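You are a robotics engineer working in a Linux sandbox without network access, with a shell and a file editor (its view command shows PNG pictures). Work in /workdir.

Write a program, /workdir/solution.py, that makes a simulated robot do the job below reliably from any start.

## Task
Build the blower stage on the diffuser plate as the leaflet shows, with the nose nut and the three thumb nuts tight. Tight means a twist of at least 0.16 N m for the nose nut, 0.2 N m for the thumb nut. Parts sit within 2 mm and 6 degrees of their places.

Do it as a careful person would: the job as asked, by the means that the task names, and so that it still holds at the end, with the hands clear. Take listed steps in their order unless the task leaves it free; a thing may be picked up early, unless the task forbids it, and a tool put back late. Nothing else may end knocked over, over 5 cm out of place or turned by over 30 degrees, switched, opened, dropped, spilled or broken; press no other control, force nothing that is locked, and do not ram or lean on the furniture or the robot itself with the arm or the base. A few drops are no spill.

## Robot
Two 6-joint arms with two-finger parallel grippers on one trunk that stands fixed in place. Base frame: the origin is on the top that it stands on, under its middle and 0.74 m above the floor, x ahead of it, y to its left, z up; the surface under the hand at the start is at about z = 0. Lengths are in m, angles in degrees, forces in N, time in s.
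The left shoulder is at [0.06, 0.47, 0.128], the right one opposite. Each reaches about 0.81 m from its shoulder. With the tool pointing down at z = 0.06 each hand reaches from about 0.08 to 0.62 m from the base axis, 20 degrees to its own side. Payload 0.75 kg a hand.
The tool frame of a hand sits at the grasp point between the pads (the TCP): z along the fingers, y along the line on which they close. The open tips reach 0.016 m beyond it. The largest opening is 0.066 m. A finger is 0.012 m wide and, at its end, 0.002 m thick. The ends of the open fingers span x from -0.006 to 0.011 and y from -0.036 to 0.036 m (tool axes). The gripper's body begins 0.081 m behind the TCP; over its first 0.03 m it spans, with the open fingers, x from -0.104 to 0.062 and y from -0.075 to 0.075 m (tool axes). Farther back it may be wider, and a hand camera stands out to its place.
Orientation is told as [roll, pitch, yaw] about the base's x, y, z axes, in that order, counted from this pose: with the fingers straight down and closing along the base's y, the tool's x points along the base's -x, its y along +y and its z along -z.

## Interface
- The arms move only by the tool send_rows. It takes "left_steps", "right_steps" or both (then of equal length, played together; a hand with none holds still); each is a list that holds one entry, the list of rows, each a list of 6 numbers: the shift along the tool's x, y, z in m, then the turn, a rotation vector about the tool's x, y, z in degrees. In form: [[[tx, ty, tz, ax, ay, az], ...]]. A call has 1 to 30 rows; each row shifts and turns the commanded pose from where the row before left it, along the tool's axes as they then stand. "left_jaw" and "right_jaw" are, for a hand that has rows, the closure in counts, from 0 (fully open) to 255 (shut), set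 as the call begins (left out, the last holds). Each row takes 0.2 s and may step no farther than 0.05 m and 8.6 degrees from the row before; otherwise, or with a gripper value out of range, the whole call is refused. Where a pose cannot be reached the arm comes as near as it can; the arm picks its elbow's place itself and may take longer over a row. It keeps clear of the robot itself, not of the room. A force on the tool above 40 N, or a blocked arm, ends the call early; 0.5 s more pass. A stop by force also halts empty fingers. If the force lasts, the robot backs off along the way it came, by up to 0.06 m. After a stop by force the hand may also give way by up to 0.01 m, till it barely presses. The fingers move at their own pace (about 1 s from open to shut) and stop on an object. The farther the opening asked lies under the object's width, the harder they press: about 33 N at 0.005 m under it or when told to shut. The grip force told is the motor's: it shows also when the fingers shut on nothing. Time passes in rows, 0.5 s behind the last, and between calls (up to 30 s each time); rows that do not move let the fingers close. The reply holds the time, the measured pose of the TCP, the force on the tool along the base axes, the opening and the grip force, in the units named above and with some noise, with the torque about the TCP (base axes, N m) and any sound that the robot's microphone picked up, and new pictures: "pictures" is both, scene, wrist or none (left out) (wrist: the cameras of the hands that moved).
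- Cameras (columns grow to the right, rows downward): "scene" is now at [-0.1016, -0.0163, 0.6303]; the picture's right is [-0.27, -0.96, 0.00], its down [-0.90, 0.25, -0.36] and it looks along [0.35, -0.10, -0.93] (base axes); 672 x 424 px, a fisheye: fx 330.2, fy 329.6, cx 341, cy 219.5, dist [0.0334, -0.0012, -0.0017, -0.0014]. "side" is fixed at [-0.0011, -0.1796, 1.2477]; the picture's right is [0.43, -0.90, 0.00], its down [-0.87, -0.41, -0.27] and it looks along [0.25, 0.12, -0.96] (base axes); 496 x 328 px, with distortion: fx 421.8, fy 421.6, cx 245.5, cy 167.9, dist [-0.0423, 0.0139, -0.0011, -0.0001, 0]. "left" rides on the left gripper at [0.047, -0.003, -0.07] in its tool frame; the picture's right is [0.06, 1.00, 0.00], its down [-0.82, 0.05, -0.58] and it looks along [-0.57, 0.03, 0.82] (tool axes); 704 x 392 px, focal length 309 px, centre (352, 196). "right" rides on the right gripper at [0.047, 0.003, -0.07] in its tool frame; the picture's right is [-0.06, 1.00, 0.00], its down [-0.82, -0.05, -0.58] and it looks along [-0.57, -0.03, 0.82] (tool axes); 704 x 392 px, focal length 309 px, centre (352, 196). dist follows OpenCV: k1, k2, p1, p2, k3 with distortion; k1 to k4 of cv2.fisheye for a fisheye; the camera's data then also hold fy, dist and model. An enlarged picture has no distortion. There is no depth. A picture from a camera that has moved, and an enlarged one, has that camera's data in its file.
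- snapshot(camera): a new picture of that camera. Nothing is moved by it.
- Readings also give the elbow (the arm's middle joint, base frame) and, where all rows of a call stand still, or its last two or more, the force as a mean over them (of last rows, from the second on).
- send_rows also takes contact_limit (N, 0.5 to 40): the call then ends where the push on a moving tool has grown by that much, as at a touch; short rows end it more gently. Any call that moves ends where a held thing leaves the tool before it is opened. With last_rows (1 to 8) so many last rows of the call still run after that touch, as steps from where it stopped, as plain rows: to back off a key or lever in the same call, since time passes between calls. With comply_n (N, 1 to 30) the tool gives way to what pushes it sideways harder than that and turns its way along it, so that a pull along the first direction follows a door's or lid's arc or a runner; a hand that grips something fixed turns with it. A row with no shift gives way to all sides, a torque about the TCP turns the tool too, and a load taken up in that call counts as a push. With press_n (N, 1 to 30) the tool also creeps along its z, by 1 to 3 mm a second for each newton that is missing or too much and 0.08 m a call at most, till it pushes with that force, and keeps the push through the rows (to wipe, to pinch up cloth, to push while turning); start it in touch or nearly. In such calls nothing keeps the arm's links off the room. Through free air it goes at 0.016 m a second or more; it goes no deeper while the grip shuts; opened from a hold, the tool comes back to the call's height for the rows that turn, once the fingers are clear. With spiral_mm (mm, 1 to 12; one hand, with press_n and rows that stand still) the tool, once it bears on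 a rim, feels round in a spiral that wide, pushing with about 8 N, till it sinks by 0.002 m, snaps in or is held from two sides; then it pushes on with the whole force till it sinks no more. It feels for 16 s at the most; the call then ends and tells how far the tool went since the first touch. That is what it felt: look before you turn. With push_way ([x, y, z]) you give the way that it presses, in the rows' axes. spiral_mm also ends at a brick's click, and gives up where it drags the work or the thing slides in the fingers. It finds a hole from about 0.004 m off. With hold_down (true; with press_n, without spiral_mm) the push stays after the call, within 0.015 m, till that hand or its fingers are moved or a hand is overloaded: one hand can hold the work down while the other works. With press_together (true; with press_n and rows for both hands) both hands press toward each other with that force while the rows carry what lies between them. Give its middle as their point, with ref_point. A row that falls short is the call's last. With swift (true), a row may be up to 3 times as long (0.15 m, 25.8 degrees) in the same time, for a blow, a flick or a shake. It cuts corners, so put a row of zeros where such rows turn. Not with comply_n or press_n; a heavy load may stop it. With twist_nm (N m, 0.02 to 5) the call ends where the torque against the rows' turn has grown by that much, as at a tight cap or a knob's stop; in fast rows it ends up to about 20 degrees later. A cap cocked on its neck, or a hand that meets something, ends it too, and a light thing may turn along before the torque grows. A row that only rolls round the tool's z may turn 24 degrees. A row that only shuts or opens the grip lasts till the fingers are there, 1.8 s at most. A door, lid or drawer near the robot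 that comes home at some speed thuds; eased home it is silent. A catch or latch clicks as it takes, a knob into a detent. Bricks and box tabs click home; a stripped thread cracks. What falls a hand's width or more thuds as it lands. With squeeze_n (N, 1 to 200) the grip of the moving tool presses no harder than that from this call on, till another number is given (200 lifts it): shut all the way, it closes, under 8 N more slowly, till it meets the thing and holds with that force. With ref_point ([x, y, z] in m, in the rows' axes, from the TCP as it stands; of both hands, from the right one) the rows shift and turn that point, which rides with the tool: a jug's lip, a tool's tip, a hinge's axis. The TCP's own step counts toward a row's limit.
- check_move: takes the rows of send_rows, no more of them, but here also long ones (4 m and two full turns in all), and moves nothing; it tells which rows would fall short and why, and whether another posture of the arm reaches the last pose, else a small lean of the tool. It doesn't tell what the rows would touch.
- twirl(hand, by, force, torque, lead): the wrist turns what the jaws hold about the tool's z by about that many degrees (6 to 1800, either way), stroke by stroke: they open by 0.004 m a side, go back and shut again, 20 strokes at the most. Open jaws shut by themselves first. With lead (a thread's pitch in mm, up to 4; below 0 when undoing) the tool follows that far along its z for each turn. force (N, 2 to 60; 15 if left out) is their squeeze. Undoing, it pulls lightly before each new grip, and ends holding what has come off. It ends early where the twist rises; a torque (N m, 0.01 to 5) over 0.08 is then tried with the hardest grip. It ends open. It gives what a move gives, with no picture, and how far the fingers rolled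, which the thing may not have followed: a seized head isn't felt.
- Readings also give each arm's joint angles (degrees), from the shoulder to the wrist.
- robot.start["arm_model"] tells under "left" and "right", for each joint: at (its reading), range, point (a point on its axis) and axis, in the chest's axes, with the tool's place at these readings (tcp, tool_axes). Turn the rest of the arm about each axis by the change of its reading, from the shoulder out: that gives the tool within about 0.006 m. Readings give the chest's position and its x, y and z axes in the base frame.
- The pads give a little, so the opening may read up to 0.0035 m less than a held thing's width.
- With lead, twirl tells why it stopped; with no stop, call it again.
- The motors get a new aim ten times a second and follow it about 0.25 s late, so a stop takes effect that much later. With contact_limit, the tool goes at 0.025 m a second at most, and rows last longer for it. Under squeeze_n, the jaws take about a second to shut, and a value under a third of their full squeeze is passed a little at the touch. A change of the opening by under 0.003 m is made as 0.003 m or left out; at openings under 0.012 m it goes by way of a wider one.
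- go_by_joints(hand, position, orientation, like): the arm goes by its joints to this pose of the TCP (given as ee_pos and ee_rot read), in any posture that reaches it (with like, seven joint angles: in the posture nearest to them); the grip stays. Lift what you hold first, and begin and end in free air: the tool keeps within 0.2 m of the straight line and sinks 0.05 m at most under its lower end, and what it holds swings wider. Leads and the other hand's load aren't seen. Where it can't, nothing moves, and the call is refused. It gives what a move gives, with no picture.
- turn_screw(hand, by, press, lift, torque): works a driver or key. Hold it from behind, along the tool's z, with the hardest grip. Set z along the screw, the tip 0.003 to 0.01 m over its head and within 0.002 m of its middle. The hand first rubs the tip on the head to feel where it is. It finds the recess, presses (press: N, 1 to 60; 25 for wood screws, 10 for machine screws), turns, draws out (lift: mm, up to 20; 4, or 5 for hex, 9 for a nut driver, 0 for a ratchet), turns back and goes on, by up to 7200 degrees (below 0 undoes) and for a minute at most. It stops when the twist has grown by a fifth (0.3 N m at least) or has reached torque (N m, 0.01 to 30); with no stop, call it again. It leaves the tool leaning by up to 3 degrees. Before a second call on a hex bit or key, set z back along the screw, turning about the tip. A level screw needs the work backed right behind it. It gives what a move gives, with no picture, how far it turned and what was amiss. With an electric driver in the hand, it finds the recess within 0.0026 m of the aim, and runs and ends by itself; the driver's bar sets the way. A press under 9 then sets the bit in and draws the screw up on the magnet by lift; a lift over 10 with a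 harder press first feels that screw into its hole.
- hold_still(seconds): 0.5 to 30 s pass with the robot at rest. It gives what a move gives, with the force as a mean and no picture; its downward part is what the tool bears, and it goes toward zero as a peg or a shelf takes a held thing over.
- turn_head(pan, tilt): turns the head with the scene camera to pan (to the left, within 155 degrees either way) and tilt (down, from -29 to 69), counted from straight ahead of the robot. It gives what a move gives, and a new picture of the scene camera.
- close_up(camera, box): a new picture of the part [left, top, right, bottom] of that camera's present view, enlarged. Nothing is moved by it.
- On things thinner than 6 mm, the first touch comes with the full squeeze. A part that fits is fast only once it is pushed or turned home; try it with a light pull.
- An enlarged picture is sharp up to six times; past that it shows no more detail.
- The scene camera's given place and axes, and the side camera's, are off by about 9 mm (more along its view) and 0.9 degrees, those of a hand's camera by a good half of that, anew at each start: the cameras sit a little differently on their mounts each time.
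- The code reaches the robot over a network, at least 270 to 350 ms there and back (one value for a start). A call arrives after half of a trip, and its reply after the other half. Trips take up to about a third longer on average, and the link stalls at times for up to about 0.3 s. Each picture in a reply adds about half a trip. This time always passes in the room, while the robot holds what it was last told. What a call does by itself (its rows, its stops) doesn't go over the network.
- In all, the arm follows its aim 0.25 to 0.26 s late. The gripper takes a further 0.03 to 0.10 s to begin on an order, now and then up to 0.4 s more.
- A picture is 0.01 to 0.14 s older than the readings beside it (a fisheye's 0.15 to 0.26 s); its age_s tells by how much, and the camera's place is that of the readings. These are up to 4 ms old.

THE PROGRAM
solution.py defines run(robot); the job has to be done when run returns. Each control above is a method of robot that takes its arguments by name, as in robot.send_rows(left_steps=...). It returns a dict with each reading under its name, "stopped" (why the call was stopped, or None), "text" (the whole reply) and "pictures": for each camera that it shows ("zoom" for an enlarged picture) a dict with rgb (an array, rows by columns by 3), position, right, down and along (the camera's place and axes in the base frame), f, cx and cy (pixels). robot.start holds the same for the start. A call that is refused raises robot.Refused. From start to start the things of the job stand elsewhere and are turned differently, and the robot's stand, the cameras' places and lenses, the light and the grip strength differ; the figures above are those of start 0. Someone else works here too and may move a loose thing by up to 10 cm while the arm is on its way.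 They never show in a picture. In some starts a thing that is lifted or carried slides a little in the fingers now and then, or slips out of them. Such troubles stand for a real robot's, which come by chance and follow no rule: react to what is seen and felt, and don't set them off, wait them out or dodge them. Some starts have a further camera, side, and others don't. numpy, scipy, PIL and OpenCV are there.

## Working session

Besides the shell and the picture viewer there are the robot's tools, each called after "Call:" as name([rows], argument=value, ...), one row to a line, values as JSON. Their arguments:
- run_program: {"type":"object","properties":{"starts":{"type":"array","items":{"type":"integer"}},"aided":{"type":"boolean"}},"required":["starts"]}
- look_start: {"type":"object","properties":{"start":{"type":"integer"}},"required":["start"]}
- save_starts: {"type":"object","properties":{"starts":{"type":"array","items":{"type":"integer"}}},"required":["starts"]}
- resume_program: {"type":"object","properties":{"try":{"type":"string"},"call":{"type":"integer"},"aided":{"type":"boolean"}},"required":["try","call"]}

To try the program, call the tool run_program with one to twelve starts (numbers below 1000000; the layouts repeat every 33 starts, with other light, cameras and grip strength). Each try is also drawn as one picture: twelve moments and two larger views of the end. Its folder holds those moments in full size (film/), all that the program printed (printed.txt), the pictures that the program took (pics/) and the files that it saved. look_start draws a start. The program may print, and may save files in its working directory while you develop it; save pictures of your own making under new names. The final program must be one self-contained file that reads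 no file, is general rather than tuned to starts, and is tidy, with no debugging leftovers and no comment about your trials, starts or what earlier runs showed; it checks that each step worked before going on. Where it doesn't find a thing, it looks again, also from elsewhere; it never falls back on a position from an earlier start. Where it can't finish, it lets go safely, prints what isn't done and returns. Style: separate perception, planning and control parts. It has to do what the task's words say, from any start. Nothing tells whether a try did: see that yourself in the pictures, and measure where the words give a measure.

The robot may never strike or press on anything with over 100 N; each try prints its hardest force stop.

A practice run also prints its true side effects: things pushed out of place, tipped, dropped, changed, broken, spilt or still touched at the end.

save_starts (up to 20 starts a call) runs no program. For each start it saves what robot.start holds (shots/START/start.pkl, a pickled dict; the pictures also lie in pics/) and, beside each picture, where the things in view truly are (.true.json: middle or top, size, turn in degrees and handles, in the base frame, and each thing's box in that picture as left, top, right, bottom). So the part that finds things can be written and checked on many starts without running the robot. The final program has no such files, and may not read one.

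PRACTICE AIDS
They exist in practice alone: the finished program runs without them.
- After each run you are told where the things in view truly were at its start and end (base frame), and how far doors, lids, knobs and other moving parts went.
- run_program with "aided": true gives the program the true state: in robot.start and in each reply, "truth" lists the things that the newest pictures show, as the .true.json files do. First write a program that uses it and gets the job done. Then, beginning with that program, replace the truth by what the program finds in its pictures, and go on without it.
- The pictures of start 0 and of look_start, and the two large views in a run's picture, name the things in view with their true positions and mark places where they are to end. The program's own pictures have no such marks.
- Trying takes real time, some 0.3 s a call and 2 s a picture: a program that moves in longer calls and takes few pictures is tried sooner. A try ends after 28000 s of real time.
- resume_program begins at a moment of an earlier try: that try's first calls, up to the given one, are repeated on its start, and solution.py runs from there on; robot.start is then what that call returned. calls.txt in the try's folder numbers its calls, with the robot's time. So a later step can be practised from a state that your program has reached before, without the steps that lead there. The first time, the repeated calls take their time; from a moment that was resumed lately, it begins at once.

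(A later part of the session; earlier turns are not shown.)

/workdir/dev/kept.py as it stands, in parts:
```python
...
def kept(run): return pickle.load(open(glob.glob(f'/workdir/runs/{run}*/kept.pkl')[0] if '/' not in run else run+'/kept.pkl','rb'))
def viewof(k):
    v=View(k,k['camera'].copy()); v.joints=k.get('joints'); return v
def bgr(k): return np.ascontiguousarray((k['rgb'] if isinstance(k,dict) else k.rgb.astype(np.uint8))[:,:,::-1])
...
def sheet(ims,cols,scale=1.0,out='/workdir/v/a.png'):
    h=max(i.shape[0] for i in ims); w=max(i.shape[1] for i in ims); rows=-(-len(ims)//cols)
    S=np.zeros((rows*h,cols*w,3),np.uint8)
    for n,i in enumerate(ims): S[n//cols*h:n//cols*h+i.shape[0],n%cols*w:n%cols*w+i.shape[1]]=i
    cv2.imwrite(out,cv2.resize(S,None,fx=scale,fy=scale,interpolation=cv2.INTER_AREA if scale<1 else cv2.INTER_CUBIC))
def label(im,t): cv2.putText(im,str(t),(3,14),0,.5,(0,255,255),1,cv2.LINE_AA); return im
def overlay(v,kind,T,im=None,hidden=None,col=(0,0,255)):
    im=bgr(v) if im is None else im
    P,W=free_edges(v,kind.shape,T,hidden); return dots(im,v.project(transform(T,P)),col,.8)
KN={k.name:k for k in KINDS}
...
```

```bash
cd /workdir && cat src/c_kin.py src/d_see.py
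```

```text
# ======================================================================================
# Kinematics: the arms as they are read, and as the hand cameras show them to be.
# ======================================================================================

UPPER_ARM = np.array([0.05955, 0.0, 0.3])
FOREARM = 0.3
HAND = 0.1998
ELBOW_CRANK = math.atan2(UPPER_ARM[0], UPPER_ARM[2])
JOINT_LOW = np.radians([-175, -100, 14, -170, -100, -172])
JOINT_HIGH = np.radians([175, 68, 170, 170, 122, 172])


def arm_frames(joints):
    """The elbow, the wrist and the tool pose, seen from the shoulder."""
    axes = rot_z(joints[0]) @ rot_y(joints[1])
    elbow = axes @ UPPER_ARM
    axes = axes @ rot_y(joints[2])
    wrist = elbow + axes[:, 2] * FOREARM
    axes = axes @ rot_z(joints[3]) @ rot_y(joints[4]) @ rot_z(joints[5])
    return elbow, wrist, pose(axes, wrist + axes[:, 2] * HAND)


def forward(joints):
    return arm_frames(joints)[2]


def shoulder_and_elbow(reach, height):
    """The two joint angles that bring the wrist to this reach and height, or None."""
    upper = np.linalg.norm(UPPER_ARM)
    cosine = (reach ** 2 + height ** 2 - upper ** 2 - FOREARM ** 2) / (2 * upper * FOREARM)
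    if abs(cosine) > 1:
        return None
    bend = math.acos(cosine)
    inner = math.atan2(FOREARM * math.sin(bend), upper + FOREARM * math.cos(bend))
    return math.atan2(reach, height) - inner - ELBOW_CRANK, bend + ELBOW_CRANK


def backward(tool):
    """The joints for a tool pose seen from the shoulder, or None."""
    wrist = tool[:3, 3] - tool[:3, 2] * HAND
    pair = shoulder_and_elbow(math.hypot(wrist[0], wrist[1]), wrist[2])
    if pair is None:
        return None
    waist = math.atan2(wrist[1], wrist[0])
    rest = (rot_z(waist) @ rot_y(sum(pair))).T @ tool[:3, :3]
    return np.array([waist, *pair, math.atan2(rest[1, 2], rest[0, 2]),
                     math.acos(np.clip(rest[2, 2], -1, 1)), math.atan2(rest[2, 1], -rest[2, 0])])


def blend(first, second, share):
    """Joints between two postures, such that the wrist keeps its level and the tool its lean."""
    joints = first + (second - first) * share
    wrist_a, wrist_b = arm_frames(first)[1], arm_frames(second)[1]
    ends = np.array([[math.hypot(w[0], w[1]), w[2]] for w in (wrist_a, wrist_b)])
    pair = shoulder_and_elbow(*(ends[0] + (ends[1] - ends[0]) * share))
    if pair is not None:
        joints[4] += joints[1] + joints[2] - sum(pair)
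        joints[1:3] = pair
    return joints


def camera_mount(side):
    """Where a hand's camera is meant to sit in the tool frame."""
    sign = 1 if side == "right" else -1
    along = unit(np.array([-0.574, -0.035 * sign, 0.818]))
    right = unit(np.array([-0.060 * sign, 0.998, 0.001 * sign]))
    down = unit(np.cross(along, right))
    return pose(np.c_[np.cross(down, along), down, along], [0.0473, 0.0028 * sign, -0.0702])


class ArmModel:
    """Maps an arm's joint readings to true poses in the plate's frame.

    The unknowns are the joints' offsets, their sag, the shoulder's pose and the camera's seat.
    They are fitted to the camera poses that pictures of the plate give.
    """

    SPREAD = np.r_[np.radians([1.5, 1.5, 1.5, 4, 4, 4]), np.radians([0.3, 0.3, 0.3]),
                   [0.015] * 3, np.radians([0.7, 0.7, 1.5]), [0.004] * 3, np.radians([0.5] * 3)]
    FLOOR = np.r_[[0.15 * MM] * 3, [0.04 * DEG] * 3]

    def __init__(self, side, shoulder):
        self.rough_base, self.rough_mount = shoulder, camera_mount(side)
        self.sightings = []
        self._adopt(np.zeros(len(self.SPREAD)))

    def _adopt(self, unknowns):
        self.unknowns = unknowns
        values = unknowns * self.SPREAD
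        self.offsets, self.sag = values[:6], values[6:9]
        self.base = nudged(self.rough_base, values[9:15])
        self.mount = nudged(self.rough_mount, values[15:21])

    def _error(self, joints):
        upper, fore = math.sin(joints[1] + ELBOW_CRANK), math.sin(joints[1] + joints[2])
        hand = math.sin(joints[1] + joints[2] + joints[4])
        return self.offsets + np.array([0, self.sag[0] * (upper + 0.6 * fore), self.sag[1] * fore,
                                        0, self.sag[2] * hand, 0])

    def tool(self, joints):
        return self.base @ forward(joints + self._error(joints))

    def camera(self, joints):
        return self.tool(joints) @ self.mount

    def links(self, joints):
        """The true places of the shoulder, the elbow and the wrist."""
        elbow, wrist, _ = arm_frames(joints + self._error(joints))
        return transform(self.base, [np.zeros(3), elbow, wrist])

    def joints(self, tool):
        """The readings at which the tool truly has this pose, or None if it is out of reach."""
        true = backward(inverse(self.base) @ tool)
        if true is None:
            return None
        joints = true - self._error(true - self._error(true))
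        return joints if np.all((joints > JOINT_LOW) & (joints < JOINT_HIGH)) else None

    def learn(self, joints, camera, covariance):
        """Takes in one camera pose, seen at these joint readings, and fits the unknowns anew."""
        weight = np.linalg.cholesky(np.linalg.inv(covariance + np.diag(self.FLOOR ** 2))).T
        self.sightings.append((joints, camera, weight))

        def misfit(unknowns):
            self._adopt(unknowns)
            return np.concatenate([unknowns] + [w @ step_between(seen, self.camera(q))
                                                for q, seen, w in self.sightings])

        self._adopt(least_squares(misfit, self.unknowns, loss="soft_l1", f_scale=3, max_nfev=8).x)


# ======================================================================================
# Perception: pictures, and models laid over their edges.
# ======================================================================================

class View:
    """A picture together with the pose of its camera."""

    def __init__(self, picture, camera):
        self.rgb = np.ascontiguousarray(picture["rgb"], np.float32)
        self.camera = camera
        self.focal = np.array([picture["f"], picture.get("fy", picture["f"])])
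        self.centre = np.array([picture["cx"], picture["cy"]]) - 0.5
        self.fisheye = picture["dist"] if picture.get("model") == "fisheye" else None
        self.size = np.array(self.rgb.shape[1::-1])
        self.tones = 16 * np.sqrt(self.rgb)
        self._tensors = {}

    @property
    def eye(self):
        return self.camera[:3, 3]

    def project(self, points):
        local = (np.asarray(points, float) - self.eye) @ self.camera[:3, :3]
        if self.fisheye is None:
            flat = local[..., :2] / np.maximum(local[..., 2:], 1e-3)
        else:
            angle = np.arctan2(np.linalg.norm(local[..., :2], axis=-1), local[..., 2])
            bent = angle * (1 + sum(k * angle ** (2 * i + 2) for i, k in enumerate(self.fisheye)))
            flat = unit(local[..., :2]) * bent[..., None]
        return flat * self.focal + self.centre

    def ground(self, pixels, height):
        """Where the rays of these pixels meet a level plane. Not for a fisheye."""
        flat = (np.asarray(pixels, float) - self.centre) / self.focal
        rays = np.concatenate([flat, np.ones_like(flat[..., :1])], -1) @ self.camera[:3, :3].T
        return self.eye + rays * (height - self.eye[2]) / np.minimum(rays[..., 2:], -1e-3)

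    def shows(self, pixels, margin=2):
        return np.all((pixels >= margin) & (pixels <= self.size - 1 - margin), axis=-1)

    def sample(self, image, pixels):
        pixels = pixels.astype(np.float32)
        return cv2.remap(image, pixels[..., 0], pixels[..., 1], cv2.INTER_LINEAR)

    def pixels_per_mm(self, point):
        local = (point - self.eye) @ self.camera[:3, :3]
        return self.focal[0] * MM / max(local[2], 0.02)

    def contrast(self, blur):
        """The products xx, xy and yy of the picture's slopes, summed over its colours."""
        blur = round(blur * 2) / 2
        if blur not in self._tensors:
            smooth = cv2.GaussianBlur(self.tones, (0, 0), blur)
            x, y = cv2.Sobel(smooth, -1, 1, 0) * blur / 8, cv2.Sobel(smooth, -1, 0, 1) * blur / 8
            self._tensors[blur] = np.dstack([(x * x).sum(2), (x * y).sum(2), (y * y).sum(2)])
        return self._tensors[blur]

    def covered(self, bodies, margin):
        """A mask of the pixels that these convex clouds of points hide."""
        mask = np.zeros(self.rgb.shape[:2], np.uint8)
        for body in bodies:
            pixels = np.clip(self.project(body), -2e4, 2e4).astype(np.int32)
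            hull = cv2.convexHull(pixels)
            cv2.fillConvexPoly(mask, hull, 1)
            cv2.polylines(mask, [hull], True, 1, max(1, int(2 * margin)))
        return mask


def told_camera(picture):
    """A camera's pose in the base frame, as the robot tells it."""
    u, _, v = np.linalg.svd(np.c_[picture["right"], picture["down"], picture["along"]])
    return pose(u @ v, picture["position"])


def plate_outline():
    """The edges of the plate's bright top, which lies to the right of the way that each runs."""
    rim, ways = ring(PLATE_RADIUS, PLATE_TOP, 150)
    return joined([border(transform(pocket, POCKET_CORNERS), 2.5 * MM) for pocket in POCKETS]
                  + [ring(BORE_RADIUS, PLATE_TOP, 80), (rim, -ways)])


def profiles(view, image, points, ways, reach, hidden):
    """Cuts through the image across model edges, from their left to their right as seen from above.

    Gives the pixels of the points, the cuts' directions, the steps along them, the image's slope
    at each step, and which cuts are in free view.
    """
    pixels = view.project(points)
    along = unit(view.project(points + ways * 0.1 * MM) - pixels)
    across = np.c_[-along[:, 1], along[:, 0]]
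    steps = np.arange(-reach - 3, reach + 3.1, 0.5)
    cuts = pixels[:, None] + across[:, None] * steps[None, :, None]
    values = sum(view.sample(image, cuts + along[:, None] * side) for side in (-1, 0, 1)) / 3
    free = view.shows(cuts[:, 0]) & view.shows(cuts[:, -1])
    if hidden is not None:
        free &= view.sample(hidden, pixels[None])[0] == 0
    return pixels, across, steps, 2 * gaussian_filter1d(values, 1.6, axis=1, order=1), free


def peaks_of(strength, steps, reach):
    middle = strength[:, 1:-1]
    peaks = (middle >= strength[:, :-2]) & (middle > strength[:, 2:]) & (abs(steps[1:-1]) <= reach)
    return np.pad(peaks, ((0, 0), (1, 1)))


def peak_place(strength, steps, index):
    index = np.clip(index, 1, len(steps) - 2)
    before, top, after = (strength[np.arange(len(index)), index + k] for k in (-1, 0, 1))
    return steps[index] + 0.25 * np.clip((before - after) / np.minimum(before - 2 * top + after, -1e-6), -1, 1)


def solve_edges(misfit, unknowns, spread, scale):
    """Robust Gauss-Newton steps under a prior about zero. Gives the unknowns and their covariance."""
    prior = np.diag(1 / spread ** 2)
    for _ in range(3):
        errors = misfit(unknowns)
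        slopes = np.stack([(misfit(unknowns + step) - errors) / 1e-5 for step in np.eye(len(spread)) * 1e-5], 1)
        weights = 1 / (1 + (errors / scale) ** 2) ** 2 / (2.5 * scale) ** 2
        covariance = np.linalg.inv(slopes.T @ (slopes * weights[:, None]) + prior)
        unknowns = unknowns - covariance @ (slopes.T @ (weights * errors) + prior @ unknowns)
    return unknowns, covariance


def fit_camera(view, doubt, blockers=()):
    """Corrects a view's camera pose by the plate's edges, which may lie up to doubt pixels off.

    Gives the covariance of the pose, or None if the plate is not made out.
    """
    points, ways = plate_outline()
    grey = view.rgb.mean(2)
    hidden = view.covered(blockers, 3)
    start, unknowns = view.camera, np.zeros(7)
    spread = np.r_[[20 * MM] * 3, [3 * DEG] * 3, 0.5]
    for reach in [r for r in (16, 11, 7, 4.5) if r <= doubt] + [3, 2, 2]:
        pixels, across, steps, slope, free = profiles(view, grey, points, ways, reach, hidden)
        peaks = peaks_of(slope, steps, reach) & (slope > np.maximum(4, 0.4 * slope.max(1))[:, None])
        found = free & peaks.any(1)
        if found.sum() < 60:
            view.camera = start
            return None
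        last = len(steps) - 1 - np.argmax(peaks[:, ::-1], 1)
        edges = pixels + across * peak_place(slope, steps, last)[:, None]

        def misfit(values):
            view.camera = nudged(start, values[:6])
            return ((view.project(points[found]) - edges[found]) * across[found]).sum(1) - values[6]

        unknowns, covariance = solve_edges(misfit, unknowns, spread, max(0.35, reach / 4))
        errors = misfit(unknowns)
    if (abs(errors) < 0.6).sum() < max(60, 0.45 * free.sum()):
        view.camera = start
        return None
    return covariance[:6, :6]


def search_plate(view, middle, half_width, turn):
    """Looks for the pattern of pockets near a point, and turned up to an angle. Gives the plate's pose."""
    count = round(half_width / MM) + 100
    offsets = np.arange(-count, count + 1) * MM
    grid = np.stack(np.broadcast_arrays(middle[0] + offsets[None], middle[1] + offsets[:, None], PLATE_TOP), -1)
    pixels = view.project(grid)
    valid = view.shows(pixels).astype(np.float32)
    bright = np.clip((view.sample(view.rgb.mean(2), pixels) - 110) / 50, -1, 1) * valid
    bright -= valid * cv2.blur(bright, (25, 25)) / np.maximum(cv2.blur(valid, (25, 25)), 0.1)
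    best = None
    for yaw in np.arange(-turn, turn + 1e-6, 2 * DEG):
        pattern = np.ones((201, 201), np.float32)
        for pocket in POCKETS:
            outline = transform(pose(rot_z(yaw)) @ pocket, POCKET_CORNERS)[:, :2] / MM + 100
            cv2.fillPoly(pattern, [np.round(outline * 16).astype(np.int32)], -1, shift=4)
        cv2.circle(pattern, (100, 100), round(BORE_RADIUS / MM), -1, -1)
        scores = cv2.matchTemplate(bright, pattern - cv2.blur(pattern, (25, 25)), cv2.TM_CCORR)
        _, score, _, (column, row) = cv2.minMaxLoc(scores)
        if best is None or score > best[0]:
            best = score, pose(rot_z(yaw), grid[row + 100, column + 100] * [1, 1, 0])
    return best[1]


def free_edges(view, shape, frame, hidden):
    """The edges of a shape that the view should show: their points and ways, in the shape's frame."""
    points, ways = shape.edges(transform(inverse(frame), view.eye))
    pixels = view.project(transform(frame, points))
    free = view.shows(pixels, 5)
    if hidden is not None:
        free &= view.sample(hidden, pixels[None])[0] == 0
    return points[free], ways[free]


def slide_over(view, shape, frame, axes, span, hidden):
    """Slides a shape along two axes to where its edges lie best on the picture's. Gives a score and the pose."""
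    points, ways = free_edges(view, shape, frame, hidden)
    if len(points) < 25:
        return 0.0, frame
    points, ways = transform(frame, points), ways @ frame[:3, :3].T
    pixels = view.project(points)
    along = unit(view.project(points + ways * 0.1 * MM) - pixels)
    scale = view.pixels_per_mm(frame[:3, 3])
    step = max(0.35 * MM, 1.2 * MM / scale, span / 14)
    shifts = np.stack(np.meshgrid(*[np.arange(-round(span / step), round(span / step) + 1) * step] * 2), -1)
    shifts = shifts.reshape(-1, 2)
    slopes = np.stack([(view.project(points + axis * MM) - pixels) / MM for axis in axes])
    tensor = view.sample(view.contrast(max(1.0, 0.45 * step / MM * scale)), pixels + np.tensordot(shifts, slopes, 1))
    x, y = along.T
    across = np.sqrt(np.maximum(tensor[..., 0] * y * y - 2 * tensor[..., 1] * x * y + tensor[..., 2] * x * x, 0))
    aside = np.sqrt(np.maximum(tensor[..., 0] + tensor[..., 2] - across ** 2, 0))
    clean = np.maximum(across - 1.5 * aside, 0)
    scores = (clean / (clean + 5)).mean(1)
    return scores.max(), shifted(frame, shifts[scores.argmax()] @ np.array(axes))


class Fit:
    """A shape laid over a picture: its pose, the share of its edges that were found, and how sure the pose is."""

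    def __init__(self, frame, share=0.0, sigma=None):
        self.frame, self.share = frame, share
        self.sigma = np.full(6, np.inf) if sigma is None else sigma


def fit_shape(view, shape, frame, pivot, spread, hidden, expected=None):
    """Draws a shape onto the picture's edges.

    It may shift along and turn about the pivot's axes; spread tells how far from the expected pose.
    """
    expected = frame if expected is None else expected
    arm = inverse(pivot) @ expected
    unknowns = step_between(pivot, frame @ inverse(arm))
    scale = view.pixels_per_mm(frame[:3, 3])
    tight = max(1.5, 0.22 * scale)
    for reach in (max(3.0, 0.9 * scale), max(2.5, 0.5 * scale), max(2.0, 0.35 * scale), tight):
        points, ways = free_edges(view, shape, frame, hidden)
        if len(points) < 25:
            return Fit(frame)
        pixels, across, steps, slope, free = profiles(view, view.tones, transform(frame, points),
                                                      ways @ frame[:3, :3].T, reach, None)
        strength = np.linalg.norm(slope, axis=2)
        peaks = peaks_of(strength, steps, reach) & (strength > 3)
        found = free & peaks.any(1)
        if found.sum() < 15:
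            return Fit(frame)
        best = np.argmax(peaks * np.sqrt(strength) * np.exp(-0.5 * (steps / (0.6 * reach)) ** 2), 1)
        edges = pixels + across * peak_place(strength, steps, best)[:, None]

        def misfit(values):
            seen = view.project(transform(nudged(pivot, values) @ arm, points[found]))
            return ((seen - edges[found]) * across[found]).sum(1)

        unknowns, covariance = solve_edges(misfit, unknowns, np.asarray(spread), reach / 3)
        frame = nudged(pivot, unknowns) @ arm
    share = (abs(misfit(unknowns)) < 0.5 * tight).sum() / len(points)
    return Fit(frame, share, np.sqrt(np.diag(covariance)))


def refit_resting(view, kind, frame, hidden, span=4 * MM, turn=0.0):
    """Fits a part that rests near a known pose, turned about the vertical by an angle at most."""
    middle = transform(frame, UP * kind.shape.height / 2)
    tries = []
    for angle in np.linspace(-turn, turn, 1 + 2 * math.ceil(turn / (60 * MM / kind.shape.radius * DEG))):
        turned = pose(rot_z(angle), middle) @ pose(None, -middle) @ frame
        tries.append(slide_over(view, kind.shape, turned, np.eye(3)[:2], span, hidden))
    spread = [5 * MM, 5 * MM, 0.7 * MM, 0.3 * DEG, 0.3 * DEG, 10 * DEG]
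    fits = [fit_shape(view, kind.shape, start, pose(None, start[:3, 3]), spread, hidden)
            for _, start in sorted(tries, key=lambda entry: -entry[0])[:2]]
    return max(fits, key=lambda fit: fit.share)


def fit_held(view, kind, tool, opening, expected):
    """Fits the part between the fingers. It may have slid along them, or swung about their closing line."""
    hidden = view.covered(fingers(tool, opening), 0.6 * view.pixels_per_mm(tool[:3, 3]))
    pivot = nudged(tool, np.r_[TIPS, 0, 0, 0])
    arm = inverse(pivot) @ expected
    spread = [4 * MM, 0.7 * MM, 4 * MM, 1.5 * DEG, 8 * DEG, 2 * DEG]
    tries = [slide_over(view, kind.shape, pivot @ pose(rot_y(swing * DEG)) @ arm, tool[:3, [0, 2]].T, 5 * MM, hidden)
             for swing in (0, -3, 3, -7, 7, -12, 12, -18, 18)]
    starts = [expected] + [start for _, start in sorted(tries, key=lambda entry: -entry[0])[:3]]
    return max((fit_shape(view, kind.shape, start, pivot, spread, hidden, expected) for start in starts),
               key=lambda fit: fit.share)
```

```bash
cd /workdir && cat src/f_ctrl.py dev/devlib.py dev/cal0.py dev/xhelp.py dev/e10.py dev/kept.py dev/e5.py
```

```text
# ======================================================================================
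# Control: one arm, moved by its joints and corrected by its readings.
# ======================================================================================

ROW_SHIFT, ROW_TURN = 0.045, 8.0 * DEG
SHOULDER, WRIST = [1], [3, 4, 5]
SHOULDER_STIFFNESS = 300.0


def trail(joints, ways):
    """How far the soft joints stand from their command after moving these ways (-1, 0 or 1)."""
    wrist = arm_frames(joints)[1]
    reach, forearm = math.hypot(wrist[0], wrist[1]), math.sin(joints[1] + joints[2])
    sag = np.array([0, 2.7 * reach, 0.48 * forearm, 0, 0, 0])
    friction = np.array([0.15, 0.15 + 2.0 * reach, 0.7, 0.22, 0.22, 0.22])
    return np.radians(sag - ways * friction)


class Arm:
    """Moves one arm. Poses that go in and out are true poses in the plate's frame."""

    def __init__(self, robot, side, base):
        self.robot, self.side = robot, side
        start = robot.start
        self.shoulder = pose(None, np.add(start["chest position"], start["arm_model"][side]["point"][1]))
        self.model = ArmModel(side, base @ self.shoulder)
        self.mounts = []
        self.aim = None
        self._note(start)

    def _note(self, reply):
        angles = Rotation.from_euler("xyz", reply[self.side + "_ee_rot"], degrees=True)
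        told = pose(angles.as_matrix() @ FINGERS_DOWN, reply[self.side + "_ee_pos"])
        joints = backward(inverse(self.shoulder) @ told)
        if joints is None:
            signs = [-1, 1, 1, -1, 1, -1] if self.side == "left" else 1
            joints = np.radians(np.delete(reply[self.side + "_joint angles"], 2)) * signs
        self.joints, self.opening, self.reply = joints, reply[self.side + "_opening"], reply
        if self.side in reply.get("pictures", {}):
            seat = inverse(told) @ told_camera(reply["pictures"][self.side])
            self.mounts.append(step_between(self.model.rough_mount, seat))

    @property
    def tool(self):
        return self.model.tool(self.joints)

    def anchor(self, joints):
        """Sets the command to a known pose. Only in free air."""
        told = self.shoulder @ forward(joints)
        angles = Rotation.from_matrix(told[:3, :3] @ FINGERS_DOWN).as_euler("xyz", degrees=True)
        self._note(self.robot.go_by_joints(hand=self.side, position=told[:3, 3].tolist(),
                                           orientation=angles.tolist()))
        self.aim = forward(joints)

    def command(self, commands, rest=2, **options):
        """Sends joint commands, one a row, and rows that stand still after them."""
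        rows = []
        for joints in commands:
            goal = forward(joints)
            while True:
                step = step_between(self.aim, goal)
                pieces = math.ceil(max(np.linalg.norm(step[:3]) / ROW_SHIFT,
                                       np.linalg.norm(step[3:]) / ROW_TURN, 1))
                row = np.r_[(step[:3] / pieces).round(4), (step[3:] / pieces / DEG).round(2)]
                self.aim = nudged(self.aim, np.r_[row[:3], row[3:] * DEG])
                rows.append(row.tolist())
                if pieces == 1:
                    break
        rows += [[0.0] * 6] * rest
        pictures = options.pop("pictures", None)
        while rows:
            chunk, rows = rows[:30], rows[30:]
            if pictures and not rows:
                options["pictures"] = pictures
            self._note(self.robot.send_rows(**{self.side + "_steps": [chunk]}, **options))
            if self.reply["stopped"]:
                raise Trouble(f"the {self.side} arm was stopped: {self.reply['stopped']}")
            if "out of reach" in self.reply["text"]:
                raise Trouble(f"the {self.side} arm fell short")

    def follow(self, waypoints, pace=0.04, **options):
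        """Goes through joint waypoints, at so many metres a row, leading the joints by their trail."""
        commands, here = [], self.joints
        lead = here - backward(self.aim)
        for there in waypoints:
            step = step_between(forward(here), forward(there))
            count = math.ceil(max(np.linalg.norm(step[:3]) / pace, abs(there - here).max() / (7 * DEG), 1))
            before = here
            for row in range(1, count + 1):
                joints = blend(here, there, row / count)
                moving = abs(joints - before) > 0.03 * DEG / count
                lead = np.where(moving, trail(joints, np.sign(joints - before)), lead)
                commands.append(joints - lead)
                before = joints
            here = there
        self.command(commands, **options)

    def reach(self, tool):
        joints = self.model.joints(tool)
        if joints is None:
            raise Trouble(f"a pose is out of the {self.side} arm's reach")
        return joints

    def lever(self):
        """How far the tool stands out from the shoulder."""
        return np.linalg.norm(forward(self.joints)[:2, 3])

    def resting(self):
        """The command at which no joint is driven against its friction."""
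        return self.joints - trail(self.joints, np.zeros(6))

    def solve(self, held, goal, free):
        """Changes the free joints so as to bring a held frame to the goal's place and heading."""
        def miss(joints):
            frame = self.model.tool(joints) @ held
            turn = rotvec(frame[:3, :3] @ goal[:3, :3].T)[2]
            return np.r_[frame[:3, 3] - goal[:3, 3], turn * 20 * MM][[2] if free == SHOULDER else slice(4)]

        joints = self.joints.copy()
        for _ in range(3):
            errors = miss(joints)
            slopes = np.stack([(miss(joints + step) - errors) / 1e-5 for step in np.eye(6)[free] * 1e-5], 1)
            joints[free] -= np.linalg.lstsq(slopes, errors, rcond=None)[0]
        return joints

    def line_up(self, held, goal, tolerance):
        """Trims the wrist till the shoulder alone would bring a held frame to the goal."""
        limits = np.array([1, 1, 4]) * tolerance / HAND
        command, lead = self.resting(), np.full(3, 0.12 * DEG)
        for _ in range(12):
            before = self.joints[3:]
            errors = self.solve(held, goal, SHOULDER + WRIST)[3:] - before
            off = abs(errors) > limits
            if not off.any():
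                return
            if abs(errors).max() > 8 * DEG:
                raise Trouble(f"the {self.side} arm is not where it was sent")
            command[3:] = before + off * (errors + np.sign(errors) * lead)
            self.command([command], rest=0)
            lead = np.where(off & (abs(self.joints[3:] - before) < 0.1 * DEG), lead + 0.08 * DEG, 0.12 * DEG)

    def sink(self, held, height, slack, force):
        """Lowers a held frame by the shoulder alone, to within some slack of a height or till it bears a force.

        Gives the height reached.
        """
        command, overdrive = self.resting(), -np.inf
        limit = force * self.lever() / SHOULDER_STIFFNESS
        for attempt in range(12):
            frame = self.tool @ held
            if frame[2, 3] < height + slack or overdrive > limit:
                break
            edge = trail(self.joints, np.ones(6))[1]
            wanted = self.solve(held, raised(frame, height - frame[2, 3]), SHOULDER)[1] - edge
            first = command.copy()
            first[1] = max(command[1], self.joints[1] - edge)
            command[1] = wanted if attempt == 0 else first[1] + np.clip(wanted - first[1], 0.17 * DEG, 0.35 * DEG)
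            count = max(1, math.ceil((command[1] - first[1]) / (0.65 * DEG)))
            self.command([first + (command - first) * (row + 1) / count for row in range(count)], rest=0)
            overdrive = command[1] - (self.joints[1] - edge)
        return (self.tool @ held)[2, 3]

    def slide(self, goal, pace=0.015, **options):
        """Moves the tool along a straight line."""
        start = self.tool
        step = step_between(start, goal)
        count = max(1, math.ceil(np.linalg.norm(step[:3]) / 0.03))
        self.follow([self.reach(nudged(start, step * (k + 1) / count)) for k in range(count)], pace, **options)

    def jaws(self, opening, rest=1, **options):
        counts = round(255 * (1 - np.clip(opening / FULL_OPENING, 0, 1)))
        self.command([], rest=rest, **{self.side + "_jaw": counts}, **options)

    def view(self, box=None):
        """A picture of the hand's camera, or an enlarged part of it, and the joints that it was taken at."""
        if box is None:
            picture = self.robot.snapshot(camera=self.side)["pictures"][self.side]
        else:
            picture = self.robot.close_up(camera=self.side, box=[int(b) for b in box])["pictures"]["zoom"]
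        return self.view_of(picture)

    def view_of(self, picture):
        seat = nudged(self.model.rough_mount, np.mean(self.mounts, 0))
        joints = backward(inverse(self.shoulder) @ told_camera(picture) @ inverse(seat))
        view = View(picture, self.model.camera(self.joints if joints is None else joints))
        view.joints = self.joints if joints is None else joints
        return view


import pickle
np.set_printoptions(precision=3, suppress=True, linewidth=200)
class Log:
    def __init__(s, robot):
        s.r = robot; s.start = robot.start; s.Refused = robot.Refused; s.log = [('start', {}, s.strip(robot.start))]
    def strip(s, r):
        d = dict(r); d['pictures'] = {c: {k: v for k, v in p.items() if k != 'rgb'} for c, p in r.get('pictures', {}).items()}
        return d
    def __getattr__(s, name):
        def f(**k):
            r = getattr(s.r, name)(**k)
            s.log.append((name, k, s.strip(r)))
            return r
        return f
    def save(s): pickle.dump(s.log, open('log.pkl', 'wb'))
KEPT = []
def keep(tag, view, **more):
    KEPT.append(dict(tag=tag, rgb=view.rgb.astype(np.uint8), camera=view.camera, f=view.focal[0], fy=view.focal[1], cx=view.centre[0] + .5, cy=view.centre[1] + .5,
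                     dist=view.fisheye, model=None if view.fisheye is None else 'fisheye', joints=getattr(view, 'joints', None), **more))
def save_kept(): pickle.dump(KEPT, open('kept.pkl', 'wb'))

CAL = {'right': {'unknowns': [0.43679152413986744, -0.08658933115612215, 0.07001796088708717, -0.7650183393552661, -0.718083364483792, -0.6211767632059119, 0.27555831578394113, 0.06145618106310687, -0.0173180577504493, -0.1279929353268253, -0.00042161912350607595, -0.07866688102245081, -0.3790156526239715, -0.23805789153653611, 0.43681426824460506, -0.44319964347122864, -0.6908153184898899, -0.24393686357693264, -0.5410917016552411, -0.6245185261635429, -0.47266413727226947], 'mount': [0.00024053498125125962, -0.0006534783120428331, 0.0004292869088195186, 0.0007959474500058561, -9.419309410841462e-05, -0.0006130037058552467], 'base': [[0.9999891057637003, 0.004667799686703405, 0.0, -0.31301121875667093], [-0.004667799686703405, 0.9999891057637003, 0.0, 0.0033128635676259463], [0.0, 0.0, 1.0, 0.0], [0.0, 0.0, 0.0, 1.0]]}, 'left': {'unknowns': [-0.030239972676816055, 0.003226347614062761, 0.06773394782005925, 0.3702787592411827, -0.1801758979114118, 0.44509927702441926, -0.24542113009468408, -0.13236847951150202, 0.2858508651947529, -0.17203116775690608, -0.3328316686683577, -0.02222437286626972, 0.3353913762965301, 0.13144753225907388, -0.03021838566212824, -0.3735985793367919, 0.5442126346648157, 0.2841610049281699, -0.5427927302971544, 0.08327204665498987, 0.1723911930157266], 'mount': [0.00016366666915755137, 0.0005905946731599647, -0.00040939810699791427, -0.0004964794220639547, -0.0006975577607301677, -0.000885813259533761], 'base': [[0.9999891057637003, 0.004667799686703405, 0.0, -0.31301121875667093], [-0.004667799686703405, 0.9999891057637003, 0.0, 0.0033128635676259463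], [0.0, 0.0, 1.0, 0.0], [0.0, 0.0, 0.0, 1.0]]}}
def stored_arm(robot, h):
    c = CAL[h]; a = Arm(robot, h, np.array(c['base'])); a.model._adopt(np.array(c['unknowns'])); a.mounts = [np.array(c['mount'])] * 8
    return a
def run(robot):
    robot = Log(robot)
    try: main(robot)
    finally: robot.save(); save_kept()

PINCH = np.array([3.8, 0, 13]) * MM
def grip_of(kind, lean=0.0, yaw=0.0):
    T = tool_down(np.zeros(3), yaw, lean)
    return inverse(shifted(T, UP * (kind.tips + (2.5 + 3 * abs(math.sin(lean))) * MM) - T[:3, :3] @ PINCH))
def back(T, d): return nudged(T, [0, 0, -d, 0, 0, 0])
def over(a, T, z=.16):
    up = raised(a.tool, max(0, z - a.tool[2, 3]))
    while a.model.joints(up) is None and up[2, 3] > a.tool[2, 3]: up = raised(up, -.01)
    top = raised(T, max(0, z - T[2, 3]))
    while a.model.joints(top) is None and top[2, 3] > T[2, 3]: top = raised(top, -.01)
    a.follow([q for q in (a.model.joints(up), a.model.joints(top)) if q is not None] + [a.reach(T)], rest=1)
def zoom_on(a, kind, held):
    v = View(dict(rgb=np.zeros((2, 2, 3)), f=309.2, cx=352, cy=196), a.tool @ a.model.mount); u = v.project(transform(a.tool @ held, kind.shape.hull))
    lo, hi = u.min(0) - 22, u.max(0) + 22; hh = min(196, max((hi - lo)[1] / 2, (hi - lo)[0] / 2 * 392 / 704, 40)); w = hh * 704 / 392; c = np.clip((lo + hi) / 2, [w, hh], [704 - w, 392 - hh])
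    return a.view([c[0] - w, c[1] - hh, c[0] + w, c[1] + hh])
def rel(A, B): return (step_between(A, B) / ([MM] * 3 + [DEG] * 3)).round(1)
def pick(a, kind, frame, grip, turn=0.0):
    G = frame @ inverse(grip); over(a, back(G, kind.shape.height - kind.tips + .02)); a.jaws(min(.066, kind.width + .018))
    v = zoom_on(a, kind, inverse(a.tool) @ frame); f = refit_resting(v, kind, frame, v.covered(fingers(a.tool, a.opening), 3), span=6 * MM, turn=turn); keep('pre', v, kind=kind.name, frame=f.frame, tool=a.tool, opening=a.opening)
    F = f.frame if turn else pose(frame[:3, :3], f.frame[:3, 3]); G = F @ inverse(grip)
    a.slide(raised(G, .004), rest=0); a.line_up(np.eye(4), G, 1.0 * MM); a.sink(np.eye(4), G[2, 3], 1.2 * MM, 4)
    print(kind.name, 'pick', rel(G, a.tool), round(f.share, 2), (f.frame[:3, 3] / MM).round(1), end=' ')
    a.command([a.resting()], rest=0); a.jaws(0); held = inverse(a.tool) @ F; print(a.opening, a.reply['clock'])
    a.slide(raised(a.tool, .03), rest=0)
    return held
def measure(a, kind, held, tag='held'):
    v = zoom_on(a, kind, held); T = a.model.tool(v.joints); f = fit_held(v, kind, T, a.opening, T @ held); keep(tag, v, kind=kind.name, frame=f.frame, tool=T, opening=a.opening, prior=T @ held)
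    new = inverse(T) @ f.frame; print(' held', round(f.share, 2), rel(held, new))
    return new
def hover(a, held, goal, gap):
    q = a.reach(goal @ inverse(held)); L = np.linalg.norm(forward(q)[:2, 3]); q[1] -= (gap + .012) / L
    over(a, a.model.tool(q), .19)
def put(a, kind, held, seat, top, engage=5 * MM):
    entry = raised(seat, top - seat[2, 3]); hover(a, held, entry, .007); held = measure(a, kind, held)
    for dx, dy in ((0, 0), (1, 0), (-1, 0), (0, 1), (0, -1)):
        a.sink(held, top + .006, 1.5 * MM, 3); a.line_up(held, shifted(entry, np.array([dx, dy, -1]) * MM), .45 * MM); r0 = rel(entry, a.tool @ held)
        z = a.sink(held, top - engage, 1.5 * MM, 8); print(' try', r0[:3], rel(entry, a.tool @ held))
        if z < top - 2.5 * MM or engage < 3 * MM: break
        a.slide(raised(a.tool, .01), rest=0)
    else: raise Trouble('no entry')
    if engage < 3 * MM: return held
    if z > seat[2, 3] + .008: a.slide(raised(seat, .005) @ inverse(held), pace=.006, rest=0)
    z = a.sink(held, seat[2, 3] - 3 * MM, 1 * MM, 4); print(' seat', rel(seat, a.tool @ held))
    release(a, kind, seat)
def release(a, kind, seat):
    a.command([a.resting()], rest=0); a.jaws(min(.066, kind.width + .012)); a.slide(back(a.tool, .04), rest=1)
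    keep('after', zoom_on(a, kind, inverse(a.tool) @ seat), kind=kind.name, frame=seat, tool=a.tool, opening=a.opening)
def azim(a, p): return math.atan2(p[1] - a.model.base[1, 3], p[0] - a.model.base[0, 3])
def at(a, p, extra=0): return pose(rot_z(azim(a, p) + extra), p)

def main(robot):
    a = stored_arm(robot, 'left'); robot.go_by_joints(hand='right', position=[0.25, -.5, 0.25], orientation=[0, 0, 0])
    a.anchor(backward(inverse(a.shoulder) @ tool_down([0.25, .35, 0.22], 0)))
    for kind, p, z, top in ((COLLAR, (.102, .343), FLANGE_TOP, SHAFT_TOP), (SEAL, (.381, .28), BORE_FLOOR, SHAFT_TOP), (IMPELLER, (.505, .375), FLANGE_TOP + .01, SHAFT_TOP)):
        held = pick(a, kind, at(a, np.array([p[0] - .31, p[1], 0])), grip_of(kind, 25 * DEG if kind is COLLAR else 0))
        put(a, kind, held, at(a, UP * z, 150 * DEG if kind is COLLAR else 0), top)
    F = pose(rot_z(-64 * DEG) @ rot_y(90 * DEG), [.006, .308, .011])
    for yaw, lean in ((0, 0), (90, 0), (180, 0)):
        over(a, tool_down([.006, .308, .06], azim(a, F[:3, 3]) + (yaw - 60) * DEG)); keep('nose', zoom_on(a, SEAL, inverse(a.tool) @ pose(None, [.006, .308, .005])), tool=a.tool, opening=a.opening)
import sys,glob,pickle
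for f in sorted(glob.glob('/workdir/src/*.py')): exec(compile(open(f).read(),f,'exec'))
sys.path.insert(0,'/workdir'); from mont import montage
np.set_printoptions(precision=3, suppress=True, linewidth=200)
def kept(run): return pickle.load(open(glob.glob(f'/workdir/runs/{run}*/kept.pkl')[0] if '/' not in run else run+'/kept.pkl','rb'))
def viewof(k):
    v=View(k,k['camera'].copy()); v.joints=k.get('joints'); return v
def bgr(k): return np.ascontiguousarray((k['rgb'] if isinstance(k,dict) else k.rgb.astype(np.uint8))[:,:,::-1])
def dots(im,uv,col=(0,0,255),r=1.0):
    for u in np.asarray(uv).reshape(-1,2):
        if abs(u).max()<5000: cv2.circle(im,(int(u[0]*16),int(u[1]*16)),int(16*r),col,-1,cv2.LINE_AA,4)
    return im
def sheet(ims,cols,scale=1.0,out='/workdir/v/a.png'):
    h=max(i.shape[0] for i in ims); w=max(i.shape[1] for i in ims); rows=-(-len(ims)//cols)
    S=np.zeros((rows*h,cols*w,3),np.uint8)
    for n,i in enumerate(ims): S[n//cols*h:n//cols*h+i.shape[0],n%cols*w:n%cols*w+i.shape[1]]=i
    cv2.imwrite(out,cv2.resize(S,None,fx=scale,fy=scale,interpolation=cv2.INTER_AREA if scale<1 else cv2.INTER_CUBIC))
def label(im,t): cv2.putText(im,str(t),(3,14),0,.5,(0,255,255),1,cv2.LINE_AA); return im
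def overlay(v,kind,T,im=None,hidden=None,col=(0,0,255)):
    im=bgr(v) if im is None else im
    P,W=free_edges(v,kind.shape,T,hidden); return dots(im,v.project(transform(T,P)),col,.8)
KN={k.name:k for k in KINDS}
def runlog(run): return pickle.load(open(glob.glob(f'/workdir/runs/{run}*/log.pkl')[0],'rb'))
def told(r,h): return pose(Rotation.from_euler('xyz',r[h+'_ee_rot'],degrees=True).as_matrix()@FINGERS_DOWN,np.array(r[h+'_ee_pos'])-[0.06,.47 if h=='left' else -.47,.128])
def replay(run,h):
    aim=None; out=[]
    for i,(n,k,r) in enumerate(runlog(run)):
        if n=='go_by_joints' and k['hand']==h: aim=told({h+'_ee_pos':k['position'],h+'_ee_rot':k['orientation']},h)
        if n=='send_rows' and h+'_steps' in k:
            for row in k[h+'_steps'][0]: aim=nudged(aim,np.r_[row[:3],np.radians(row[3:])])
            out.append((i,r['clock'],len(k[h+'_steps'][0]),backward(aim),backward(told(r,h)),r))
    return out

def looking_at(model, point, dist, yaw, lean, up=-0.3):
    """tool pose whose camera sees point at row offset 'up' (tan)."""
    T = tool_down(np.zeros(3), yaw, lean); C = T @ model.mount
    ray = C[:3, :3] @ unit(np.array([0, up, 1.0]))
    return shifted(T, point - ray * dist - C[:3, 3])
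def run(robot):
    robot = Log(robot)
    try: main(robot)
    finally: robot.save(); save_kept()
def main(robot):
    for h, y in (('left', .5), ('right', -.5)):
        r = robot.go_by_joints(hand=h, position=[0.25, y, 0.25], orientation=[0, 0, 0])
    pic = robot.turn_head(pan=0, tilt=62)['pictures']['scene']
    v = View(pic, told_camera(pic)); P = search_plate(v, [0.3, 0], 0.25, 18 * DEG); c = v.project(P[:3, 3] + UP * .05)
    pic = robot.close_up(camera='scene', box=[int(c[0] - 80), int(c[1] - 80), int(c[0] + 80), int(c[1] + 80)])['pictures']['zoom']
    v = View(pic, inverse(P) @ told_camera(pic)); cov = fit_camera(v, 16); keep('scene', v)
    base = v.camera @ inverse(told_camera(pic)); print(P[:3, 3], inverse(base)[:3, 3], rotvec(base[:3, :3]) / DEG, np.sqrt(np.diag(cov)) * 1000)
    base = pose(rot_z(yaw_of(base)), inverse(pose(rot_z(-yaw_of(base)), inverse(base)[:3, 3] * [1, 1, 0]))[:3, 3])
    things = {'right': [('vane', .163, -.071, .011), ('spacer', .158, -.174, .008), ('shroud', .397, -.417, .02), ('thumb', .363, -.151, .005), ('thumb', .235, -.463, .005)],
              'left': [('impeller', .505, .375, .023), ('seal', .381, .28, .006), ('nose', .317, .314, .012), ('collar', .102, .343, .005), ('vane', .257, .445, .011), ('vane', .086, .226, .011)]}
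    for h, y in (('right', -.5), ('left', .5)):
        a = Arm(robot, h, base); a.anchor(backward(inverse(a.shoulder) @ tool_down([0.25, y, 0.25], 0))); park = a.joints
        az = math.atan2(-a.model.base[1, 3], -a.model.base[0, 3])
        n = 0
        for yaw, lean, dist in [(0, 0, .25), (50, 0, .22), (110, 0, .22), (0, 20, .22), (-50, 0, .22), (-110, 0, .22), (-60, -20, .24), (0, -20, .22), (60, -20, .24), (30, 15, .2)]:
            T = looking_at(a.model, UP * .05, dist, az + yaw * DEG, lean * DEG); q = a.model.joints(T)
            if q is None or T[2, 3] < .13: print('skip', yaw, lean, T[:3, 3]); continue
            a.follow([q], pictures='wrist'); v = a.view_of(a.reply['pictures'][h]); c0 = v.camera
            if n < 3: v.camera = inverse(search_plate(v, [0, 0], 0.05, 10 * DEG)) @ v.camera
            cov = fit_camera(v, 16 if n < 3 else 7); n += 1
            e = step_between(c0, v.camera); print(h, yaw, lean, 'dq', (a.joints - q) / DEG, 'err', e[:3] / MM, e[3:] / DEG, cov is not None)
            keep('plate', v, side=h, cov=cov)
            if cov is not None: a.model.learn(v.joints, v.camera, cov)
        print(a.model.offsets / DEG, a.model.sag / DEG, (a.model.unknowns * a.model.SPREAD)[9:] / np.array(([MM] * 3 + [DEG] * 3) * 2))
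        KEPT.append(dict(tag='model', side=h, unknowns=a.model.unknowns, rough=a.model.rough_base, base=base, mounts=a.mounts))
        def shoot(name, p, views, size):
            az = math.atan2(p[1] - a.model.base[1, 3], p[0] - a.model.base[0, 3])
            for yaw, lean, dist in views:
                T = looking_at(a.model, p, dist, az + yaw * DEG, lean * DEG, -0.4); q = a.model.joints(T)
                hi = a.model.joints(raised(T, max(0, .16 - T[2, 3]))); 
                if q is None or hi is None or T[2, 3] < p[2] + .035: print('skip', name, yaw, lean, T[:3, 3]); continue
                up = a.model.joints(raised(a.tool, max(0, .16 - a.tool[2, 3])))
                a.follow(([up] if up is not None else []) + [hi, q], rest=3)
                v = View(dict(rgb=np.zeros((392, 704, 3)), f=309.2, cx=352, cy=196), a.model.camera(a.joints)); u = v.project(p)
                hh = max(33, 309 * size / dist); w = hh * 704 / 392
                u = np.clip(u, [w, hh], [704 - w, 392 - hh])
                keep(name, a.view([u[0] - w, u[1] - hh, u[0] + w, u[1] + hh]), side=h, at=p)
        V = [(0, 10, .17), (70, -15, .17), (-70, -15, .17), (0, -42, .19)]
        if h == 'right':
            shoot('stud', .093 * heading(-120 * DEG) + UP * .068, V, .035); shoot('shaft', UP * .07, [(0, 0, .2), (40, -15, .22), (-30, -35, .24)], .05)
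            for jaw in (0, 70, 130, 190, 255):
                if jaw == 0:
                    q = a.model.joints(tool_down([0.0, -0.06, .15], az)); a.follow([q])
                a.command([], rest=7, right_jaw=jaw, pictures='wrist'); keep('fingers', a.view_of(a.reply['pictures'][h]), side=h, opening=a.opening); print(jaw, a.opening)
                keep('tips', a.view([176, 60, 528, 256]), side=h, opening=a.opening)
            a.command([], rest=6, right_jaw=0)
        for name, x, yy, z in things[h]:
            shoot(name, np.array([x - .31, yy, z]), [(a_, b_, .26) for a_, b_, _ in V] if name == 'shroud' else V, .105 if name == 'shroud' else .055 if name == 'impeller' else .032)
        a.follow([a.model.joints(raised(a.tool, .08)) if a.model.joints(raised(a.tool, .08)) is not None else a.joints, park])
```

```bash
cd /workdir && cat runs/020*/printed.txt; cat > /tmp/a.py <<'E'
exec(open('/workdir/dev/kept.py').read())
K=kept('020'); ims=[]
for k in K:
    v=viewof(k); im=bgr(k).copy()
    if 'kind' in k: overlay(v,KN[k['kind']],k['frame'],im)
    ims.append(label(im,k['tag']+' '+k.get('kind','')))
print([k['tag'] for k in K]); sheet(ims,3,0.9)
E
python3 /tmp/a.py
```

```text
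shaft collar pick [-0.1 -0.1 -0.7  0.1  0.1 -0.1] 0.98 [-208.4  342.6    0.2] 0.0205 16.1
 held 0.96 [ 0.5  0.1  0.1 -0.1  0.  -0. ]
 try [-0.2 -0.2  6.8] [-0.2  0.3 -0.2 -0.1  0.3  0.1]
 try [-0.3 -1.5  3.5] [-1.3 -1.3  0.   0.3 -0.4 -0. ]
 try [-0.   1.   6.2] [ 0.9  1.4 -6.7  1.8 -2.4 -0.5]
 seat [ 1.2  0.9  0.5  0.3 -0.2 -0.3]
labyrinth seal pick [-0.5  1.  -1.1  0.1 -0.6 -0.2] 0.89 [ 70.5 280.8   0.2] 0.0396 76.8
 held 0.34 [-2.9  0.4  3.8  0.1  4.8 -0.1]
 try [-0.2  0.   4.5] [ 0.4 -0.1 -4.4  0.3  4.5 -0.4]
 seat [ 1.2 -0.5 10.7 -0.2 -0.5  0.4]
impeller pick [-0.8  0.7 -0.1 -0.1  0.  -0. ] 0.83 [194.1 374.9   0.3] 0.0172 114.5
 held 0.6 [ 0.1  0.4  0.2 -0.5 -0.2 -0.1]
 try [-0.4  0.1  2.9] [-0.6 -0.4 -4.6 -0.3  0.8  0.1]
 seat [ 1.2  0.  14.1  0.2 -0.7 -0.2]
['pre', 'held', 'after', 'pre', 'held', 'after', 'pre', 'held', 'after', 'nose', 'nose', 'nose']
```

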